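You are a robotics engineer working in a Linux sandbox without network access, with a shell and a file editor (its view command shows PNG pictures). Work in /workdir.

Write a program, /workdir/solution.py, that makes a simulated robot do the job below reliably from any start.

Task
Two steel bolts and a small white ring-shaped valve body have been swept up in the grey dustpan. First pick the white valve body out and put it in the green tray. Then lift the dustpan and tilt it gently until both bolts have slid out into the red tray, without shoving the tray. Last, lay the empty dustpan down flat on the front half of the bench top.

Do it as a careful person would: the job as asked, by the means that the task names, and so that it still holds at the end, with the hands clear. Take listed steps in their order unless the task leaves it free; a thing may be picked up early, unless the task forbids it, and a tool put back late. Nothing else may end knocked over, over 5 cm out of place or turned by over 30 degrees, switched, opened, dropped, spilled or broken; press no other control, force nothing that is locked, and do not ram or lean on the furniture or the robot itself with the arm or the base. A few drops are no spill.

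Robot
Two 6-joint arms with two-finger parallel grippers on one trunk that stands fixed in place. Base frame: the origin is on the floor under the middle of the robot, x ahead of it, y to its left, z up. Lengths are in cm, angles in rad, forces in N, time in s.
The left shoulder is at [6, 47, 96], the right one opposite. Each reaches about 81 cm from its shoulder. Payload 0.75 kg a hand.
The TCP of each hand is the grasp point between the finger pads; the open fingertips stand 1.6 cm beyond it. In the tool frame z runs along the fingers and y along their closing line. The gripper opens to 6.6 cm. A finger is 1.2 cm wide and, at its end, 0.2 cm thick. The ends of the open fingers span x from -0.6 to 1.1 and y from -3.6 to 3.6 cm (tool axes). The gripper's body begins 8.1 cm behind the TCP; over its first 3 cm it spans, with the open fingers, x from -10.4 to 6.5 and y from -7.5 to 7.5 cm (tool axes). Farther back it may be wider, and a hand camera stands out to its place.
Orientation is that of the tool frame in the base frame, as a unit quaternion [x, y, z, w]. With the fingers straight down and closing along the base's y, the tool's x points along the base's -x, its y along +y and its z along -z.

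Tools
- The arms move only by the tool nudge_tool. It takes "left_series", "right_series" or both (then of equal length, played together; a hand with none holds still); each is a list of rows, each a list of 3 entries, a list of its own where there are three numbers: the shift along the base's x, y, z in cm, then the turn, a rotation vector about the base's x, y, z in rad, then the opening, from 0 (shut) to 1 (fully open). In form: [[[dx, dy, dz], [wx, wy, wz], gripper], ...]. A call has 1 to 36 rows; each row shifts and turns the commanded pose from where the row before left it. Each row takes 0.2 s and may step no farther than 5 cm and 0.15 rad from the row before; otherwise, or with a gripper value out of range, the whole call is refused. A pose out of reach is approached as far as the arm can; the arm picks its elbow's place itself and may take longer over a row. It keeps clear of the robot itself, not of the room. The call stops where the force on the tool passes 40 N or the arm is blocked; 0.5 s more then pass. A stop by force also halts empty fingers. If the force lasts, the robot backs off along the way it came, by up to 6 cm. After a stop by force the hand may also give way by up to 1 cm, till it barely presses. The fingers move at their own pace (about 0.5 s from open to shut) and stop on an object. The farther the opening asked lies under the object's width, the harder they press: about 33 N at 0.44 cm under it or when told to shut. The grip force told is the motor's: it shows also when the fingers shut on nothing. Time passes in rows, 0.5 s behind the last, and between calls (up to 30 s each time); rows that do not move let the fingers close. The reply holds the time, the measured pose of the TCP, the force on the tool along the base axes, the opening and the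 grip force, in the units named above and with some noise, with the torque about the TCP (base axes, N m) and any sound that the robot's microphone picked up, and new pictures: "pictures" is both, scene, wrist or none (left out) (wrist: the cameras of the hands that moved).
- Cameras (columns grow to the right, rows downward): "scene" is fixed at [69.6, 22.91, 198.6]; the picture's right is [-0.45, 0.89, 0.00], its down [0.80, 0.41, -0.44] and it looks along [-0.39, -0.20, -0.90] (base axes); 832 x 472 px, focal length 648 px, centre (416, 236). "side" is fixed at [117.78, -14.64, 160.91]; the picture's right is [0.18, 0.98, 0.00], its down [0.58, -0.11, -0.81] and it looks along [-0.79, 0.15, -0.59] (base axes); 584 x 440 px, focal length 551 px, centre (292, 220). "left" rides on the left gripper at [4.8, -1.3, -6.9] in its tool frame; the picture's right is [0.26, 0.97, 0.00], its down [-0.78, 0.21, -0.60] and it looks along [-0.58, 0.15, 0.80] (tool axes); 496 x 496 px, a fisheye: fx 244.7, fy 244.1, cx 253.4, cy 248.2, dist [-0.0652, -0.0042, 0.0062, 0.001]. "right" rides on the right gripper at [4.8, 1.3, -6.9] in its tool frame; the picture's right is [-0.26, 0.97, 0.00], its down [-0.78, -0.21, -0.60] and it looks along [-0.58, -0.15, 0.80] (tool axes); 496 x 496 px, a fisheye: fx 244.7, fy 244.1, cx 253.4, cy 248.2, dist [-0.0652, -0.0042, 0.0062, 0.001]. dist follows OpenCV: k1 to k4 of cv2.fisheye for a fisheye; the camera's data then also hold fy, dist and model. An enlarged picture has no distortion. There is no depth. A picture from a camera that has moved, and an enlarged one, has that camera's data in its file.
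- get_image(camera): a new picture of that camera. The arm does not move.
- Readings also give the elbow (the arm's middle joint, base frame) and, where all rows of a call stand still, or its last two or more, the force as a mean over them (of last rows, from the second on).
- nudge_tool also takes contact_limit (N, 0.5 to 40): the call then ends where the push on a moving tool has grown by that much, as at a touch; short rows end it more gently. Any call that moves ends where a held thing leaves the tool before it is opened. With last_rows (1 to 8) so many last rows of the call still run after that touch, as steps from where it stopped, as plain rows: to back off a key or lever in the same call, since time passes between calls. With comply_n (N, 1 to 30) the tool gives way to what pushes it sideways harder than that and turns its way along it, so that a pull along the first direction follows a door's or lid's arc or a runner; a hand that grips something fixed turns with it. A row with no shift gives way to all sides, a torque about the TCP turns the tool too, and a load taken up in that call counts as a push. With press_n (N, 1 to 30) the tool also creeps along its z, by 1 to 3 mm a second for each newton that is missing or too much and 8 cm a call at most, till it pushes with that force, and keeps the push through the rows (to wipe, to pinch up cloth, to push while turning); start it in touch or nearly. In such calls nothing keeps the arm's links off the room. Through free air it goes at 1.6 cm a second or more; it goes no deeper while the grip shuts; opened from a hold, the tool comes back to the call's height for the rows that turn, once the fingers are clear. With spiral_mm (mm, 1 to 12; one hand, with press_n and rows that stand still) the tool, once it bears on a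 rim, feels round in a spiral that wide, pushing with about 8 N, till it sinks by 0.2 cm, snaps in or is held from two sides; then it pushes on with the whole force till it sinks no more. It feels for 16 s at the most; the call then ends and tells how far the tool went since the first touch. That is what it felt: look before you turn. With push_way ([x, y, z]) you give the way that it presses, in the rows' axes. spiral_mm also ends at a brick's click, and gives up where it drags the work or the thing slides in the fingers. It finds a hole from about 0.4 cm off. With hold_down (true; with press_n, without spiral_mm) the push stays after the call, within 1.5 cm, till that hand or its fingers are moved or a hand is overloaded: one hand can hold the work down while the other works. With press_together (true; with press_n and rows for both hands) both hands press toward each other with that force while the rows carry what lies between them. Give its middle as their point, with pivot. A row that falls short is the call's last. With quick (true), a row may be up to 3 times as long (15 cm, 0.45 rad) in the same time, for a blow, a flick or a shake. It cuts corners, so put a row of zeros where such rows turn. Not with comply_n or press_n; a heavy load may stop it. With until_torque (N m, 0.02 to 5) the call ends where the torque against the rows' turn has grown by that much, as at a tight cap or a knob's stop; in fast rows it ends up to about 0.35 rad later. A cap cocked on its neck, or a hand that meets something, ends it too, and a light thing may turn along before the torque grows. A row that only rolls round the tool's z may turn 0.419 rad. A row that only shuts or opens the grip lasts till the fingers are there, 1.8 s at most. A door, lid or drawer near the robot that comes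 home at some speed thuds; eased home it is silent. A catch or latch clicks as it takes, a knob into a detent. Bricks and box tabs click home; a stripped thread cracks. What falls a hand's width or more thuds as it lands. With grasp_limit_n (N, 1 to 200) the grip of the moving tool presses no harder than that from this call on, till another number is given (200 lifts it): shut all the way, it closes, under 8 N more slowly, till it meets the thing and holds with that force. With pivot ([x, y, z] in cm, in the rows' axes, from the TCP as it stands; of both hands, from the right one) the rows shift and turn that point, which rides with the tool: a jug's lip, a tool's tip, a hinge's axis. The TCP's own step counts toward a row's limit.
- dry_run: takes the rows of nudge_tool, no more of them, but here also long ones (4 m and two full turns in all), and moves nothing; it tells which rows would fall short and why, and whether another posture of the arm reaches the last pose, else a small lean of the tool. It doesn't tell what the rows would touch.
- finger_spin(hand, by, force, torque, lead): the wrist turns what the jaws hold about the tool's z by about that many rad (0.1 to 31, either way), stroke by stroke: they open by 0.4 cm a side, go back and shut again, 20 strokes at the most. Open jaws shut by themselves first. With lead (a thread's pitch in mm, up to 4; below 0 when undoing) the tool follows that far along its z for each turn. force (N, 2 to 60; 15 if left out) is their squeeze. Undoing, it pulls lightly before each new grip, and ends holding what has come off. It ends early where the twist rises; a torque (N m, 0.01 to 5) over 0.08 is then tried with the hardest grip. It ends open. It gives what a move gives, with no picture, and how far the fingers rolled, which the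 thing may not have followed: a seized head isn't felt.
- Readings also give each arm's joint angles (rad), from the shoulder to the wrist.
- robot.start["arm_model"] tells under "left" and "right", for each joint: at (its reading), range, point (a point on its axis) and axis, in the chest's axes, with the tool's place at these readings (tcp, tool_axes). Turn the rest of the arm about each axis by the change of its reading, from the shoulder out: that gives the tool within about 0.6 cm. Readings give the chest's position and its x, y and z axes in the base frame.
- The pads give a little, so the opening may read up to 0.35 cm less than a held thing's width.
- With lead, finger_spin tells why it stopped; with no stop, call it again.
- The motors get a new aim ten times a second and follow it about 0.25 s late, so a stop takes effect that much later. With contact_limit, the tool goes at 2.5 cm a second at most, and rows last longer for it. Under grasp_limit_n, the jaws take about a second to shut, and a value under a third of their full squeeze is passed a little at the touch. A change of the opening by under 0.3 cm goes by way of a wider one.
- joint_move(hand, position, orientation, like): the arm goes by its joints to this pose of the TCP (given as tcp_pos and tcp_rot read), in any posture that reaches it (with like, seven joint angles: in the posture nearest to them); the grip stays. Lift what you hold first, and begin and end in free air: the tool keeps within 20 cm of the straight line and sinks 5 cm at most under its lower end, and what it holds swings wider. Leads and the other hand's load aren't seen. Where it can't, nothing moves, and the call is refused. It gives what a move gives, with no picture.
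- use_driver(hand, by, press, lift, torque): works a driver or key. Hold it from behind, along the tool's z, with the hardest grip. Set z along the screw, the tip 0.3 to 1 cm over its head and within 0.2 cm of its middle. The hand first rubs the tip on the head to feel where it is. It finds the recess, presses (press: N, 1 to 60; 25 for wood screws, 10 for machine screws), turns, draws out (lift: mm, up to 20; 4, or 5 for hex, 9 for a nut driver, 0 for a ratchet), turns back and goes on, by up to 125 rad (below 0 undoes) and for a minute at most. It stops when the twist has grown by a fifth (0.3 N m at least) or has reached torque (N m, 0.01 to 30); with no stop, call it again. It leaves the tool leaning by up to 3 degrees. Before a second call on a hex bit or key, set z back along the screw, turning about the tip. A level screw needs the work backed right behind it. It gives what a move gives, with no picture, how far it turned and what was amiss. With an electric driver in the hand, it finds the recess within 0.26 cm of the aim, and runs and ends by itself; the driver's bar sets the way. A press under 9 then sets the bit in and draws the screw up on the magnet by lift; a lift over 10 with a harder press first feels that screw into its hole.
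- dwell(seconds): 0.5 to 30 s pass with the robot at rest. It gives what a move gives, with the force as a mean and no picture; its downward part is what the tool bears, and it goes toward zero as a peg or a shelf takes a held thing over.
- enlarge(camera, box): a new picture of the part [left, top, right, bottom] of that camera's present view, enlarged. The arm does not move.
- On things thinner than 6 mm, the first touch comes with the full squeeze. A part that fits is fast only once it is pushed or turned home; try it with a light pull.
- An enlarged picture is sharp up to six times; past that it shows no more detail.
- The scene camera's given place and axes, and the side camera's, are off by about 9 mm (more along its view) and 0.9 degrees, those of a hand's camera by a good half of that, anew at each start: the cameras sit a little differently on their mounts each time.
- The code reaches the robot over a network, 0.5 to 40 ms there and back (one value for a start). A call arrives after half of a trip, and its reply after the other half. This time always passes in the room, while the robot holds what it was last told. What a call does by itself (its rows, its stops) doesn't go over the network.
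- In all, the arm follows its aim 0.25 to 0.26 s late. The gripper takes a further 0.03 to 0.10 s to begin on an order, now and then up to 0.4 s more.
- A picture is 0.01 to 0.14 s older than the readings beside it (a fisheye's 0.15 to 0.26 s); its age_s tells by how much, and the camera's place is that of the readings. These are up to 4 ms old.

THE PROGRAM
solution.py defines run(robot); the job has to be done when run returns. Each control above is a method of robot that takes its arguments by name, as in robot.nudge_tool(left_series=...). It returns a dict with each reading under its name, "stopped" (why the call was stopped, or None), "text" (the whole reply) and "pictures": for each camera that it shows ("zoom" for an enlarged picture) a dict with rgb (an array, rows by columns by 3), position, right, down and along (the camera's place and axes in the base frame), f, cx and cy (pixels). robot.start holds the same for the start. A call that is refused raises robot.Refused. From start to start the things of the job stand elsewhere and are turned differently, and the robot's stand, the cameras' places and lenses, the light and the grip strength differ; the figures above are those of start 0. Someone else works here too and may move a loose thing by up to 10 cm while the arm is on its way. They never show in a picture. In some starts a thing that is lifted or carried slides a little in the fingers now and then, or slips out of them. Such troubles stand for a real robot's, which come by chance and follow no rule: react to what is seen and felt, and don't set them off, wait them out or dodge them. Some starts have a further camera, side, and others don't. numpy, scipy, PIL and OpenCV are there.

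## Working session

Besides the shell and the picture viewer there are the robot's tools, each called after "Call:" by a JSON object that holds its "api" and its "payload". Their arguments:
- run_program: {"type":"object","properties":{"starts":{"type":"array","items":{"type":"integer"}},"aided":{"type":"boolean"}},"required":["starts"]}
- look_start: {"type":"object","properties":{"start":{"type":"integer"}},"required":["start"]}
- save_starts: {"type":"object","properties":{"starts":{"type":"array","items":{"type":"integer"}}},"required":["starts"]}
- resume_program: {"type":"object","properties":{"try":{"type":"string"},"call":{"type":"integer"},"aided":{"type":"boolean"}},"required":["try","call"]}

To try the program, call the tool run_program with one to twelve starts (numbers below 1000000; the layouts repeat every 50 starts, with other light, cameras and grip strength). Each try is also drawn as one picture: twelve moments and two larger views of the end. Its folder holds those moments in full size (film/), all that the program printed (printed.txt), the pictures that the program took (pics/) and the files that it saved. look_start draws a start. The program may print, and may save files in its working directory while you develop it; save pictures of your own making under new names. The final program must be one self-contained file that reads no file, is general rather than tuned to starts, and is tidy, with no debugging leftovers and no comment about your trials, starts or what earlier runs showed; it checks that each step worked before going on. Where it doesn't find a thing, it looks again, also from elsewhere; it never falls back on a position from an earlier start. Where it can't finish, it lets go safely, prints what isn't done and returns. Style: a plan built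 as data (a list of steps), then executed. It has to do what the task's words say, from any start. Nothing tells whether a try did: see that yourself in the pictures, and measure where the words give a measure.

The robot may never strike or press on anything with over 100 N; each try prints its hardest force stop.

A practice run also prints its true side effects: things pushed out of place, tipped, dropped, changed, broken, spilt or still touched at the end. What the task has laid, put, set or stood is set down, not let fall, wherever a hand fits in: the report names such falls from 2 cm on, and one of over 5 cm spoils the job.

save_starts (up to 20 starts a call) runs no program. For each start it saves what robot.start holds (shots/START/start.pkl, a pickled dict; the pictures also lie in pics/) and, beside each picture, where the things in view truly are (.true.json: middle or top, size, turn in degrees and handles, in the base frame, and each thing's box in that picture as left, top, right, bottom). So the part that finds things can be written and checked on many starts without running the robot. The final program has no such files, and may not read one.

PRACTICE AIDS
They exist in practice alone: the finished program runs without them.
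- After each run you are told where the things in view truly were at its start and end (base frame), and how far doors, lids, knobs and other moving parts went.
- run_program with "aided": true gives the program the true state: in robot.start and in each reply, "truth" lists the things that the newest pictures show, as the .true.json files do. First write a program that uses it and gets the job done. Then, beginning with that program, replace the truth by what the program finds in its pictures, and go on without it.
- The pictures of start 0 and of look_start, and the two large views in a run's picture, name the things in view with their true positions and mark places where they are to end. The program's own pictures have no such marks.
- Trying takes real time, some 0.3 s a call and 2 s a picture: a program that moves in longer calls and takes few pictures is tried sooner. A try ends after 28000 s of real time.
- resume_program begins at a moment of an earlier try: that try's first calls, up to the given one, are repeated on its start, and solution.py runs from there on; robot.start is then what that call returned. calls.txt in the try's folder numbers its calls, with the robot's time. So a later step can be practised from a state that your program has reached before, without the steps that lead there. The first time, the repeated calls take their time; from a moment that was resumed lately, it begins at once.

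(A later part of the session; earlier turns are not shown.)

```bash
cd /workdir && python3 sm.py runs/027*
```

```text
027_start609 Lpan 0.88 valve 0.89 green 0.91 Rpan 0.78 zoom 0.86 missz -0.9/1.2 F28 tray [1.0, 1.0, 2.0] skew ['12'] ['cpu 67']
027_start612 Lpan 0.84 valve 0.98 green 0.88 Rpan 0.82 zoom 0.88 missz -0.9/1.0 F28 tray [1.0, 1.0, 2.0] skew ['12'] ['cpu 64']
027_start614 Lpan 0.83 valve 0.91 green 0.95 Rpan 0.79 zoom 0.88 missz -0.9/1.0 F25 tray [1.0, 1.0, 2.0] skew ['18'] ['cpu 76']
027_start619 Lpan 0.86 valve 0.85 green 0.45 Rpan 0.42 zoom 0.89 missz -0.6/1.2 F29 tray [1.0, 1.0, 2.0] skew ['12', '12', '12', '12'] ['cpu 128']
     Could not pour both bolts into the red tray: the handle is not where it was
     Could not pour both bolts into the red tray: the handle is not where it was
     Could not pour both bolts into the red tray: the handle is not where it was
     Could not let go: the right arm stopped in row 12 (right hand): the force on the tool passed its limit at 40 N (the readings are from after the stop) (hand on the robot's
027_start620 Lpan 0.83 valve 0.89 green 0.81 Rpan 0.82 zoom 0.87 missz -1.0/1.4 F28 tray [1.0, 1.0, 2.0] skew ['12'] ['cpu 62']
027_start621 Lpan 0.92 valve 0.90 green 0.84 Rpan 0.89 zoom 0.91 missz -0.9/1.3 F26 tray [1.0, 1.0, 2.0] skew ['12'] ['cpu 65']
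027_start622 Lpan 0.79 valve 0.91 green 0.90 Rpan 0.81 zoom 0.85 missz -0.6/1.0 F27 tray [1.0, 1.0, 2.0] skew ['12'] ['cpu 70']
027_start623 Lpan 0.86 valve 0.94 green 0.92 Rpan 0.79 zoom 0.86 missz -0.6/1.6 F26 tray [1.0, 1.0, 2.0] skew ['24'] ['cpu 75']
027_start624 Lpan 0.84 valve 0.85 green 0.89 Rpan 0.81 zoom 0.85 missz -0.7/1.4 F27 tray [1.0, 1.0, 2.0] skew ['12'] ['cpu 65']
027_start637 Lpan 0.84 valve 0.89 green 0.80 Rpan 0.79 zoom 0.88 missz -0.9/1.4 F25 tray [1.0, 1.0, 1.0, 2.0] skew ['24'] ['cpu 79']
```

```bash
cd /workdir && cat src/e_arm.py src/f_plans.py
```

```text
# ---------------------------------------------------------------- the arms

UPPER_ARM, UPPER_ARM_BEND, FOREARM, HAND = 30.59, 0.196, 30.0, 20.0
JOINT_RANGES = np.array([(-2.2, 2.2), (-1.81, 1.22), (0.04, 2.9), (-3.05, 1.3), (0, 2.2), (-3.05, 3.05)])
EASY_REACH = 57.5  # from shoulder to wrist; a straighter arm moves in jerks
FULL_OPENING = 6.6
TRAVEL_Z = BENCH_Z + 23
CARRY_HEIGHT = 6.3  # of a carried thing's underside over the bench: just clear of all rims


def pointing(bearing, lean):
    """Tool rotation with level jaws and the fingers leaning from straight down toward a bearing."""
    return turn(bearing * Z) @ turn((np.pi - lean) * Y)


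def hand_clearance(tool, opening, points):
    """Least distance from the fingers, camera and body of a hand to these points; below 0 inside them."""
    local = within(tool, points)
    local[:, 1] = abs(local[:, 1])
    return min((spots @ faces[:, :3].T + faces[:, 3]).max(1).min()
               for faces, spots in zip(HAND_PARTS, (local - opening / 2 * Y, local, local)))


def unseen(view, tool, opening):
    """Mask of a hand camera's pixels that lie on the fingers or outside its round field."""
    fingers = both_sides([np.linspace(FINGER[:4], FINGER[4:], 8).reshape(-1, 3) + opening / 2 * Y])
    outside = np.linalg.norm(np.indices(view.size).T - view.centre, axis=-1) > view.focal[0]
    return np.any([outside, *(view.covered(place(tool, finger)) for finger in fingers)], axis=0)


class Arm:
    """An arm whose readings are corrected by what its camera sees."""

    def __init__(self, robot, hand):
        self.robot, self.hand = robot, hand
        self.side = 1 if hand == "left" else -1
        self.shoulder = np.array(robot.start["chest position"]) + (6, 47 * self.side, 0)
        self.parking = pose(self.shoulder + (17, 13 * self.side, 21), pointing(0.65 * self.side, 0))
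        self.offset, self.twist = np.zeros(3), np.eye(3)
        self.slack = np.ones(2)  # the way that shoulder and elbow last turned, from 0 to 1
        self.opening, self.taken_at = FULL_OPENING, None
        self.note(robot.start)
        self.mount = self.find_mount(robot.start["pictures"][hand])

    def note(self, reply):
        rotation = Rotation.from_quat(reply[f"{self.hand}_tcp_rot"]).as_matrix()
        self.reading = pose(reply[f"{self.hand}_tcp_pos"], rotation)
        self.width = reply[f"{self.hand}_grip_width"]
        expect(not reply.get("stopped"), f"the {self.hand} arm {reply.get('stopped')}")

    def corrected(self, reading):
        return pose(reading[:3, 3] + self.offset, self.twist @ reading[:3, :3])

    @property
    def pose(self):
        return self.corrected(self.reading)

    @property
    def holding(self):
        return self.opening == 0 and self.width > 1.2

    def wrist(self, tool):
        """The way from the shoulder to the wrist, as the arm would read it with the tool in this pose."""
        return tool[:3, 3] - self.offset - HAND * self.twist.T @ tool[:3, 2] - self.shoulder

    def reachable(self, tool):
        """The pose, drawn toward the shoulder at the same height as far as an easy reach asks."""
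        wrist = self.wrist(tool)
        excess = np.hypot(*wrist[:2]) - np.sqrt(EASY_REACH ** 2 - wrist[2] ** 2)
        return shifted(tool, -max(0, excess) * unit(wrist * (1, 1, 0)))

    def above(self, tool, height):
        return self.reachable(shifted(tool, height * Z))

    def posture(self, tool):
        """Joint angles for a tool pose, and the distance from shoulder to wrist."""
        wrist = self.wrist(tool)
        reach = np.linalg.norm(wrist)
        bearing, slope = np.arctan2(wrist[1], wrist[0]), np.arccos(wrist[2] / reach)
        upper, lower = (np.arccos(np.clip((a * a + reach * reach - b * b) / (2 * a * reach), -1, 1))
                        for a, b in ((UPPER_ARM, FOREARM), (FOREARM, UPPER_ARM)))
        rest = (turn(bearing * Z) @ turn((slope + lower) * Y)).T @ self.twist.T @ tool[:3, :3]
        return np.array([bearing, slope - upper - UPPER_ARM_BEND, upper + lower + UPPER_ARM_BEND,
                         np.arctan2(rest[1, 2], rest[0, 2]), tilt(rest), np.arctan2(rest[2, 1], -rest[2, 0])]), reach

    def strain(self, tool):
        """0 for a pose well within reach, 1 at the arm's limits and more beyond."""
        angles, reach = self.posture(tool)
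        room = np.r_[(UPPER_ARM + FOREARM - 1.5 - reach) / 5, ((angles[:, None] - JOINT_RANGES) * (3, -3)).ravel()]
        return ((1 - room).clip(0) ** 2).sum()

    def row(self, shift=ORIGIN, rotation=ORIGIN):
        return [shift.tolist(), rotation.tolist(), self.opening / FULL_OPENING]

    def row_between(self, first, last):
        """The row from one pose to the next. Where shoulder or elbow reverses, it leads by their friction."""
        (angles, reach), (after, _) = self.posture(first), self.posture(last)
        slack = (self.slack + ((after - angles)[1:3] / 0.005).clip(-0.5, 0.5)).clip(0, 1)
        lead, self.slack = (slack - self.slack) * (0.00075 * reach, 0.011), slack
        axis = turn(angles[0] * Z) @ Y
        elbow = self.shoulder + UPPER_ARM * turn((angles[1] + UPPER_ARM_BEND) * axis) @ Z
        return self.row(last[:3, 3] - first[:3, 3] + np.cross(axis, lead @ (last[:3, 3] - [self.shoulder, elbow])),
                        turn_vector(last[:3, :3] @ first[:3, :3].T) + lead.sum() * axis)

    def play(self, rows):
        for first in range(0, len(rows), 36):
            self.note(self.robot.nudge_tool(**{f"{self.hand}_series": rows[first:first + 36]}))

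    def move(self, goal, speed=10.0, turn_speed=0.35, pivot=ORIGIN):
        """Ease to the goal, with the tool's point `pivot` on a straight line."""
        start = self.pose
        distance, angle = apart(start, goal)
        times = np.linspace(0, 1, 4 + int(max(distance / speed, angle / turn_speed) / 0.2))
        path = [between(start, goal, share, pivot) for share in times ** 2 * (3 - 2 * times)]
        self.play([*map(self.row_between, path, path[1:]), self.row()])

    def settle(self, goal, tolerance=0.35, pivot=ORIGIN, **speeds):
        """Move to the goal and make up for what the soft joints fall short, but never push on."""
        shortfall = 0
        for _ in range(4):
            self.move(goal, pivot=pivot, **speeds)
            distance, angle = apart(self.pose @ pose(pivot), goal @ pose(pivot))
            if distance < tolerance and angle < max(0.02, tolerance / 30):
                return
            shortfall = shortfall + goal[:3, 3] - self.pose[:3, 3]
            expect(np.linalg.norm(shortfall) < 3.5, f"the {self.hand} hand does not get to its place")

    def swing(self, goal):
        """Go through free air by the joints, in the posture that the plans reckon with."""
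        self.offset, self.twist = np.zeros(3), np.eye(3)
        goal = self.reachable(goal)
        angles = self.posture(goal)[0]
        like = np.insert(angles * (-self.side, 1, 1, -self.side, 1, -self.side), 2, 0)
        self.slack = (angles > self.posture(self.pose)[0])[1:3].astype(float)
        self.note(self.robot.joint_move(hand=self.hand, position=goal[:3, 3].tolist(), like=like.tolist(),
                                        orientation=Rotation.from_matrix(goal[:3, :3]).as_quat().tolist()))

    def rise(self):
        for height in (TRAVEL_Z - 12, TRAVEL_Z):
            if self.pose[2, 3] < height - 3:
                self.move(self.reachable(at_height(self.pose, height)))

    def hover(self, tool):
        self.rise()
        self.swing(at_height(tool, TRAVEL_Z))

    def park(self):
        if apart(self.reading, self.parking)[0] > 4:
            self.rise()
            self.swing(self.parking)

    def grip(self, opening):
        if opening != self.opening:
            self.opening, self.taken_at = opening, self.reading
            self.play([self.row()] * 3)

    def put_back(self):
        """Set a held thing down where it was taken."""
        if self.holding:
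            home = self.corrected(self.taken_at)
            height = max(self.pose[2, 3], home[2, 3] + min(apart(self.pose, home)[0], CARRY_HEIGHT))
            for stop in (at_height(self.pose, height), at_height(home, height), home):
                self.settle(stop, tolerance=0.7, speed=4, turn_speed=0.15)
            self.grip(self.width + 2.5)

    def find_mount(self, picture):
        """Tell from the open fingertips how the camera sits on the hand."""
        view = View(picture, np.linalg.inv(self.reading))
        fingers, share = Edges(view, FINGERS).fit(pose(), leeway(0.5, 0.5, 0.3, 0.3), view.eye, tries=3000)
        return np.linalg.inv(fingers) if share > 0.75 else None

    def look(self):
        picture = self.robot.get_image(camera=self.hand)["pictures"][self.hand]
        if self.mount is None:
            self.mount = self.find_mount(picture)
        expect(self.mount is not None, f"the {self.hand} camera does not show the fingertips")
        view = View(picture, self.pose @ self.mount @ np.linalg.inv(self.reading))
        view.hidden = unseen(view, self.pose, self.width)
        return view

    def align(self, shape, known, spread):
        """Correct the readings by where the hand's camera shows a thing whose pose is known, if it does."""
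        view = self.look()
        seen, share = Edges(view, shape).fit(known, spread, within(known, view.eye), tries=12000)
        if share > 0.5:
            true = known @ np.linalg.inv(seen) @ self.pose
            self.offset, self.twist = true[:3, 3] - self.reading[:3, 3], true[:3, :3] @ self.reading[:3, :3].T
        return share > 0.5

    def look_down(self, grasp, shape, known):
        """Bring the open hand to a lookout over a grasp, and align it there by such a thing."""
        lookout = self.reachable(grasp @ pose(-13 * Z))
        self.grip(FULL_OPENING)
        self.hover(lookout)
        self.settle(lookout, tolerance=1)
        expect(self.align(shape, known, READING_ERROR), f"things under the {self.hand} hand are not where they were")

    def home_in(self, goal, shape, known, spread):
        """Go to the goal by sight of such a thing, and tell whether a look has confirmed the place."""
        for _ in range(4):
            self.settle(goal, speed=4)
            expected = self.pose
            if self.align(shape, known, spread) and apart(expected, self.pose)[0] < 0.45:
                return True
        return False


# ---------------------------------------------------------------- choosing grasps and poses

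PINCH = np.array([0.35, 0, 1.15])  # the point of the tool that holds the valve body
PINCH_OPENING, HANDLE_OPENING = 4.8, 5.2
CARRY_PITCH, STEEPEST_PITCH = -3 * DEG, 36 * DEG
LIFT_HEIGHT, POUR_HEIGHT = 8.6, 5.4  # of the lip over the bench
# The stages of the pour: the pan's pitch, and how fast (rad/s) it is reached.
TILTS = [(CARRY_PITCH, 0.12), (7 * DEG, 0.08), (15 * DEG, 0.06), (21 * DEG, 0.02), (27 * DEG, 0.02),
         (STEEPEST_PITCH, 0.03)]
# The hand's way to the handle, as shifts from the grip in the pan's frame.
HANDLE_APPROACH = np.array([(-8, -8, 1), (-3, -4, 0.2), (0, 0, 0)])
BOLT_ROW = np.array([0.9, 5.9])  # half size of the two bolts as they leave the lip


def rim_points(frame, corners):
    """Points along the upper rim of an upright box."""
    top = corners[[1, 3, 7, 5]]
    return place(frame, np.linspace(top, np.roll(top, 1, 0), 30).reshape(-1, 3))


def choose_pinch(arm, valve, obstacles):
    """The tool pose that holds the valve body within easy reach and clear of the obstacles."""
    outward = np.arctan2(*(valve - arm.shoulder)[1::-1])

    def pinch(choice):
        roll, lean = choice
        return anchored(pointing(outward + roll, lean), PINCH, valve + min(0.5, 1.6 * lean ** 2) * Z)

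    def cost(choice):
        tool = pinch(choice)
        crowding = max(0, 1.4 - hand_clearance(tool, PINCH_OPENING, obstacles))
        stretch = max(0, arm.posture(tool)[1] - EASY_REACH)
        return 2 * arm.strain(tool) + 3 * stretch ** 2 + 3 * crowding ** 2 + np.square(choice) @ (0.03, 1)

    return pinch(optimize.brute(cost, [(-1.7, 1.7), (0, 0.9)]))


def choose_release(arm, held, tray):
    """The tool pose that stands the valve body, which is at the tool's point `held`, in the green tray."""
    spot = place(tray, (TRAY_FLOOR + VALVE_HEIGHT / 2) * Z)
    rim = rim_points(tray, TRAY_BOXES["green"])
    tools = [anchored(turn(yaw * Z) @ arm.pose[:3, :3], held, spot) for yaw in np.arange(-90, 91, 10) * DEG]
    return min(tools, key=lambda tool: 3 * arm.strain(tool) + 0.2 * apart(tool, arm.pose)[1]
               - min(2, hand_clearance(tool, PINCH_OPENING, rim)))


def handle_grip(skew):
    """Tool pose in the pan's frame: one finger along the top of the handle, one along its underside."""
    rotation = turn(2 * DEG * Y) @ turn(skew * Z) @ turn(-90 * DEG * X) @ pointing(0, 90 * DEG)
    return anchored(rotation, (0.35, 0.3, -0.5), HANDLE_GRIP - 0.5 * X)


def choose_drag(arms, pan, goal):
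    """The arm, and its tool's pose in the pan's frame, that best slides the pan by its handle from above."""
    grips = [anchored(pointing(0, lean), PINCH, HANDLE_GRIP + (3, 0, -0.8)) for lean in np.arange(0, 0.8, 0.1)]
    return min(itertools.product(arms, grips),
               key=lambda choice: max(choice[0].strain(frame @ choice[1] @ pose(-3 * Z)) for frame in (pan, goal)))


def falling_aside(bolts):
    """How far aside of the pan's middle the bolts will fall: they roll off the lip curving away from their heads."""
    across, widths = np.unique(bolts[:, 1], return_counts=True)
    middle = (across[0] + across[-1]) / 2
    return middle - 1.8 * np.clip(2 * (np.average(across, weights=widths ** 4.0) - middle), -1, 1)


def carried(pan):
    """The pose over this one in which the pan is carried: over all rims, with its lip a little raised."""
    lip = [*place(pan, LIP)[:2], BENCH_Z + LIFT_HEIGHT]
    return anchored(turn(heading(pan) * Z) @ turn(CARRY_PITCH * Y), LIP, lip)


def pouring(tray, yaw, pitch, aside=0):
    """Pose of the pan with its lip just over the red tray; the bolts will fall `aside` of its middle."""
    lip = tray[:3, 3] - turn(yaw * Z) @ (3.2, aside, 0)
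    lip[2] = BENCH_Z + np.interp(pitch, (CARRY_PITCH, 15 * DEG), (LIFT_HEIGHT, POUR_HEIGHT))
    return anchored(turn(yaw * Z) @ turn(pitch * Y), LIP, lip)


def choose_pouring_yaw(arm, pan, grip, trays):
    """Cost and heading of the best pour: within reach, the row of bolts well inside the rim."""
    inside = TRAY_BOXES["red"][-1, :2] - 0.3
    green_rim = rim_points(trays["green"], tray_corners("green"))

    def cost(yaw):
        tools = [pouring(trays["red"], yaw, pitch) @ grip for pitch in np.linspace(CARRY_PITCH, STEEPEST_PITCH, 3)]
        tools += [between(pan @ grip, tools[0], share) for share in (0.4, 0.6, 0.8)]
        room = (inside - abs(turn((yaw - heading(trays["red"])) * Z)[:2, :2]) @ BOLT_ROW).min()
        return 4 * max(map(arm.strain, tools)) - room + 0.5 * yaw ** 2 - min(2, hand_clearance(tools[0], 2, green_rim))

    return min((cost(yaw), yaw) for yaw in np.arange(-90, 1, 3) * DEG)


def choose_handle_grip(arm, pan, trays):
    """The straightest grip, which is the firmest, with which the arm can both lift and pour."""
    def cost(skew):
        grip = handle_grip(skew)
        return 4 * arm.strain(pan @ grip) + choose_pouring_yaw(arm, pan, grip, trays)[0] + 5 * skew ** 2

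    return handle_grip(min(np.arange(12, 31, 6) * DEG, key=cost))


def choose_resting_place(home, obstacles):
    """A flat pose of the pan a little short of its home, and as far aside as the obstacles ask."""
    local = within(home, obstacles)[:, :2]

    def cost(shift):
        gaps = local - local.clip(PAN_BOX[0, :2] + shift[:2], PAN_BOX[-1, :2] + shift[:2])
        return 0.1 * abs(shift[1]) - min(2, np.linalg.norm(gaps, axis=1).min())

    return home @ pose(min(box([-1], np.arange(-12, 12.1, 0.25), [0]), key=cost))
```

```bash
cd /workdir && cat src/g_job.py
```

```text
# ---------------------------------------------------------------- the job

class Job:
    """What is known about the things, and the actions of the plan."""

    def __init__(self, robot):
        self.camera = SceneCamera(robot)
        self.left, self.right = Arm(robot, "left"), Arm(robot, "right")
        self.trays = {"red": None, "green": None}
        self.pan, self.pan_home = pose(BENCH_FRONT), None
        self.grip = None  # the right tool's pose in the pan's frame
        self.held = None  # the valve body's middle in the left tool's frame
        self.contents = self.clutter = None

    # Looking.

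    def search(self, what, finder, view, spot):
        """What the finder finds in the view, or else in a second one, or else from a hand above the spot."""
        found = finder(view)
        if found is None:
            found = finder(self.camera.zoom(spot, 30))
        if found is None:
            arm = self.left if spot[1] > 0 else self.right
            arm.grip(FULL_OPENING)
            arm.hover(pose(spot, pointing(arm.posture(pose(spot))[0][0], 0)))
            found = finder(arm.look())
            arm.park()
        expect(found is not None, f"no camera shows {what}")
        return found

    def survey(self):
        """With both arms out of the way, find the resting pan, what is in it, and the trays."""
        self.left.park()
        self.right.park()
        wide = self.camera.wide()
        self.pan = self.search("the dustpan", partial(find_pan, self.pan), wide, self.pan[:3, 3])
        close = self.view_of_pan()
        self.pan, share = Edges(close, PAN).fit(self.pan, leeway(1.5, 1.5, 3, 2), LIP / 2, tries=4000)
        expect(share > 0.55, "the dustpan does not show clearly")
        if self.pan_home is None:  # the pan lies on the bench, which tells the camera's true height and lean
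            self.pan_home = laid_flat(self.pan, BENCH_Z)
            self.camera.correction = self.pan_home @ np.linalg.inv(self.pan)
            return self.survey()
        if lies_flat(self.pan):
            self.pan = laid_flat(self.pan, BENCH_Z)
        self.contents, self.clutter = things_in_pan(close, self.pan), clutter_around(wide, self.pan_home, self.pan)
        for (colour, last), side in zip(self.trays.items(), (-1, 1)):
            spot = place(self.pan, (12, 33 * side, 0)) if last is None else last[:3, 3]
            self.trays[colour] = self.search(f"the {colour} tray", partial(find_tray, colour, last), wide, spot)

    def view_of_pan(self):
        return self.camera.zoom(place(self.pan, np.vstack([PAN_BOX, HANDLE])), 2)

    def check_pan_unmoved(self):
        pan, share = Edges(self.view_of_pan(), PAN).fit(self.pan, leeway(0.3, 0.3, 0.5, 0.5))
        expect(share > 0.35 and pan_travel(self.pan, pan) < 1, "the dustpan has moved")

    def follow_tray(self, view, colour):
        tray = find_tray(colour, self.trays[colour], view)
        if tray is None:
            tray = find_tray(colour, self.trays[colour], self.camera.wide())
        expect(tray is not None, f"the {colour} tray is out of sight")
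        self.trays[colour] = tray

    def check_in_tray(self, what, colour, count, areas):
        def finder(view):
            tray = find_tray(colour, self.trays[colour], view)
            return None if tray is None or count_in_tray(view, colour, tray, *areas) < count else tray

        spot = self.trays[colour][:3, 3]
        self.search(f"{what} in the {colour} tray", finder, self.camera.zoom(spot, 18), spot)

    def rims(self):
        return np.vstack([rim_points(tray, tray_corners(colour)) for colour, tray in self.trays.items()])

    # The valve body, with the left hand.

    def pick_valve(self):
        """Take the valve body out of the pan, or from wherever it has got to between pan and tray."""
        arm, tray = self.left, self.trays["green"]
        spots = np.linspace(place(self.pan, LIP / 2), tray[:3, 3], 4)
        valve = self.search("the valve body", partial(find_valve, spots), self.view_of_pan(), spots[1])
        landmark = (TRAYS["green"], tray) if apart(valve, tray)[0] < 11 else (PAN, self.pan)
        others = place(self.pan, self.contents)
        others = others[np.linalg.norm(others - valve[:3, 3], axis=1) > 2.2]
        walls = place(self.pan, PAN.samples[PAN.samples[:, 0, 2] > 1, 0][::5])
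        obstacles = np.vstack([others, walls, self.rims()])
        arm.look_down(choose_pinch(arm, valve[:3, 3], obstacles), *landmark)
        pinch = choose_pinch(arm, valve[:3, 3], obstacles)
        arm.grip(PINCH_OPENING)
        for height, spread in ((5, leeway(0.6, 0.3)), (2, leeway(0.3, 0.2))):
            expect(arm.home_in(arm.above(pinch, height), VALVE, valve, spread), "the valve body is not where it was")
        arm.settle(pinch, tolerance=0.25, speed=3)
        arm.grip(0)
        self.check_valve_held()
        self.held = within(arm.pose, valve[:3, 3]) * (1, 0, 1)
        arm.settle(arm.above(arm.pose, CARRY_HEIGHT), tolerance=0.7, speed=4)

    def check_valve_held(self):
        expect(1.9 < self.left.width < 3.3, "the valve body is not between the fingers")

    def set_valve_down(self):
        arm = self.left
        for _ in range(5):
            self.follow_tray(self.camera.zoom(self.trays["green"][:3, 3], 25), "green")
            release = choose_release(arm, self.held, self.trays["green"])
            above = arm.above(release, CARRY_HEIGHT)
            arm.settle(above, tolerance=0.7, speed=7)
            self.check_valve_held()
            aligned = arm.align(TRAYS["green"], self.trays["green"], leeway(1.2, 0.7, 1.5, 1.5))
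            if aligned and apart(arm.pose @ pose(PINCH), above @ pose(PINCH))[0] < 2:
                return arm.settle(release, speed=3)
        raise Setback("the hand does not get over the green tray")

    def release_valve(self):
        self.left.grip(PINCH_OPENING)
        self.left.park()

    def check_valve_in_tray(self):
        self.check_in_tray("the valve body", "green", 1, VALVE_AREAS)

    # The dustpan, with the right hand.

    def take_pan(self):
        if not self.right.holding:
            self.survey()
            self.free_handle()
            self.grip_handle()
            self.lift_pan()

    def resting_place(self):
        return choose_resting_place(self.pan_home, np.vstack([self.clutter, self.rims()]))

    def free_handle(self):
        """Slide a pan that has been pushed in or turned back to the bench's edge, so that a finger fits under it."""
        moved = np.linalg.inv(self.pan_home) @ self.pan
        if place(moved, HANDLE_GRIP)[0] < HANDLE_GRIP[0] + 1.5 and abs(heading(moved)) < 15 * DEG:
            return
        goal = self.resting_place()
        arm, grip = choose_drag((self.left, self.right), self.pan, goal)
        arm.look_down(self.pan @ grip, PAN, self.pan)
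        expect(arm.home_in(arm.above(self.pan @ grip, 4), PAN, self.pan, CLOSE_ERROR), "the dustpan has moved")
        arm.settle(self.pan @ grip, speed=3)
        arm.grip(0)
        expect(arm.holding, "the dustpan's handle is not between the fingers")
        for stop in (self.pan, goal):
            arm.settle(shifted(stop @ grip, 0.5 * Z), tolerance=0.7, speed=3, turn_speed=0.15)
        arm.grip(FULL_OPENING)
        self.survey()
        expect(pan_travel(self.pan, goal) < 3, "the dustpan has not followed the hand")

    def grip_handle(self):
        arm = self.right
        self.grip = choose_handle_grip(arm, self.pan, self.trays)
        far, near, there = (self.pan @ shifted(self.grip, shift) for shift in HANDLE_APPROACH)
        arm.grip(FULL_OPENING)
        arm.hover(far)
        self.check_pan_unmoved()
        arm.settle(far, tolerance=1)
        expect(arm.align(PAN, self.pan, READING_ERROR), "the dustpan is not where it was")
        arm.grip(HANDLE_OPENING)
        self.check_pan_unmoved()
        expect(arm.home_in(near, PAN, self.pan, CLOSE_ERROR), "the handle is not where it was")
        arm.settle(there, tolerance=0.3, speed=4)
        self.check_pan_unmoved()
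        arm.grip(0)
        self.check_pan_held()
        self.grip = np.linalg.inv(self.pan) @ arm.pose

    def lift_pan(self):
        arm = self.right
        freed = self.pan @ pose(-1.5 * X)  # from whatever stands before the lip
        arm.move(freed @ self.grip, speed=2)
        arm.settle(carried(freed) @ self.grip, tolerance=0.7, speed=3)
        self.follow_pan()
        roll, _, yaw = turn_vector(carried(freed)[:3, :3].T @ self.pan[:3, :3])
        if np.hypot(roll, yaw) > 6.5 * DEG:
            arm.put_back()
            raise Setback("the dustpan sits loosely in the fingers")

    def check_pan_held(self):
        expect(1.9 < self.right.width < 3.0, "the dustpan's handle is not squarely between the fingers")

    def follow_pan(self):
        """See how the carried pan sits in the hand, what lies in it and where the red tray is."""
        expect(self.right.holding, "the dustpan has slipped out")
        guess = self.right.pose @ np.linalg.inv(self.grip)
        view = self.camera.zoom(np.vstack([place(guess, PAN_BOX), place(self.trays["red"], tray_corners("red"))]), 4)
        edges = Edges(view, PAN)
        pan, share = edges.fit(guess, leeway(1, 1, 2.5, 3), HANDLE_GRIP, tries=4000)
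        if share < 0.7:
            pan, share = edges.fit(guess, leeway(1.5, 1.5, 8, 12), HANDLE_GRIP, tries=30000)
        expect(share > 0.45, "the dustpan has swung round in the fingers")
        self.pan, self.grip = pan, np.linalg.inv(pan) @ self.right.pose
        self.contents = things_in_pan(view, pan)
        self.follow_tray(view, "red")

    def carry(self, goal, speed=4.0, turn_speed=0.12, tolerance=1.0):
        """Bring the pan to the pose that goal() gives, leg by leg, with a look after each."""
        for _ in range(8):
            way = pan_travel(self.pan, goal())
            if way < tolerance:
                return
            stop = between(self.pan @ self.grip, goal() @ self.grip, 1 / np.ceil(way / 18))
            if ground_clearance(self.pan) < CARRY_HEIGHT and pan_travel(carried(self.pan), carried(goal())) > 5:
                stop = carried(self.pan) @ self.grip
            self.right.settle(stop, 0.6, within(self.grip, LIP), speed=speed, turn_speed=turn_speed)
            self.follow_pan()
        expect(pan_travel(self.pan, goal()) < tolerance + 1, "the dustpan does not follow the hand")

    def pour_bolts(self):
        _, yaw = choose_pouring_yaw(self.right, self.pan, self.grip, self.trays)
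        sightings, aside = [], 0
        for pitch, turn_speed in TILTS:
            self.check_pan_held()
            if len(self.contents):
                sightings.append(falling_aside(self.contents))
                aside = np.median(sightings[-3:])
            elif pitch == STEEPEST_PITCH:
                break
            self.carry(lambda: pouring(self.trays["red"], yaw, pitch, aside), turn_speed=turn_speed, tolerance=0.8)
        self.right.move(shifted(self.right.pose, 2 * Z), speed=3)
        self.carry(lambda: pouring(self.trays["red"], yaw, CARRY_PITCH, aside), tolerance=3)

    def check_pan_empty(self):
        expect(len(self.contents) == 0, "something is still in the dustpan")

    def lay_pan_down(self):
        arm = self.right
        if not arm.holding:
            return
        self.follow_tray(self.camera.wide(), "green")
        rest = self.resting_place()
        self.carry(lambda: carried(rest), tolerance=1.5)
        self.carry(lambda: shifted(rest, 1.5 * Z), speed=3, tolerance=0.8)
        for _ in range(3):
            arm.move(shifted(rest @ self.grip, -0.2 * Z), speed=1.5)
            self.follow_pan()
            if ground_clearance(self.pan) < 0.5:
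                return arm.grip(HANDLE_OPENING)
        raise Setback("the dustpan does not come down onto the bench")

    def release_pan(self):
        """Draw the open fingers off the handle along the way they came."""
        arm = self.right
        arm.grip(HANDLE_OPENING)
        if arm.pose[2, 3] < TRAVEL_Z - 6:
            start = arm.pose
            for shift in HANDLE_APPROACH[1::-1]:
                arm.settle(shifted(start, turn(heading(self.pan) * Z) @ shift), tolerance=0.7, speed=4)
        arm.park()

    def check_pan_flat(self):
        if not lies_flat(self.pan):
            self.pan_home = self.pan_home @ pose(-X)  # its lip rests on something, so it needs more room
            raise Setback("the dustpan does not lie flat")

    def check_bolts_in_tray(self):
        self.check_in_tray("both bolts", "red", 2, BOLT_AREAS)

    def put_things_back(self):
        self.left.put_back()
        self.right.put_back()


# ---------------------------------------------------------------- the plan

Step = namedtuple("Step", "goal actions attempts")

PLAN = [
    Step("put the valve body in the green tray",
         [Job.survey, Job.pick_valve, Job.check_valve_held, Job.set_valve_down, Job.release_valve,
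          Job.check_valve_in_tray], attempts=5),
    Step("pour both bolts into the red tray",
         [Job.take_pan, Job.pour_bolts, Job.check_pan_empty], attempts=4),
    Step("lay the dustpan flat on the bench",
         [Job.take_pan, Job.lay_pan_down, Job.release_pan, Job.survey, Job.check_pan_flat], attempts=3),
    Step("confirm that the parts lie in their trays",
         [Job.check_pan_empty, Job.check_valve_in_tray, Job.check_bolts_in_tray], attempts=1),
]

# After a setback each of these is tried, so that both hands end empty and clear.
LETTING_GO = [Job.lay_pan_down, Job.put_things_back, Job.release_valve, Job.release_pan]


def run(robot):
    job = Job(robot)

    def attempt(goal, actions):
        try:
            for action in actions:
                action(job)
        except (Setback, robot.Refused) as trouble:
            print(f"Could not {goal}: {trouble}")
            return False
        return True

    for number, step in enumerate(PLAN):
        for _ in range(step.attempts):
            if attempt(step.goal, step.actions):
                break
            for action in LETTING_GO:
                attempt("let go", [action])
        else:
            print("Not done:", "; ".join(left.goal for left in PLAN[number:]))
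            return
```

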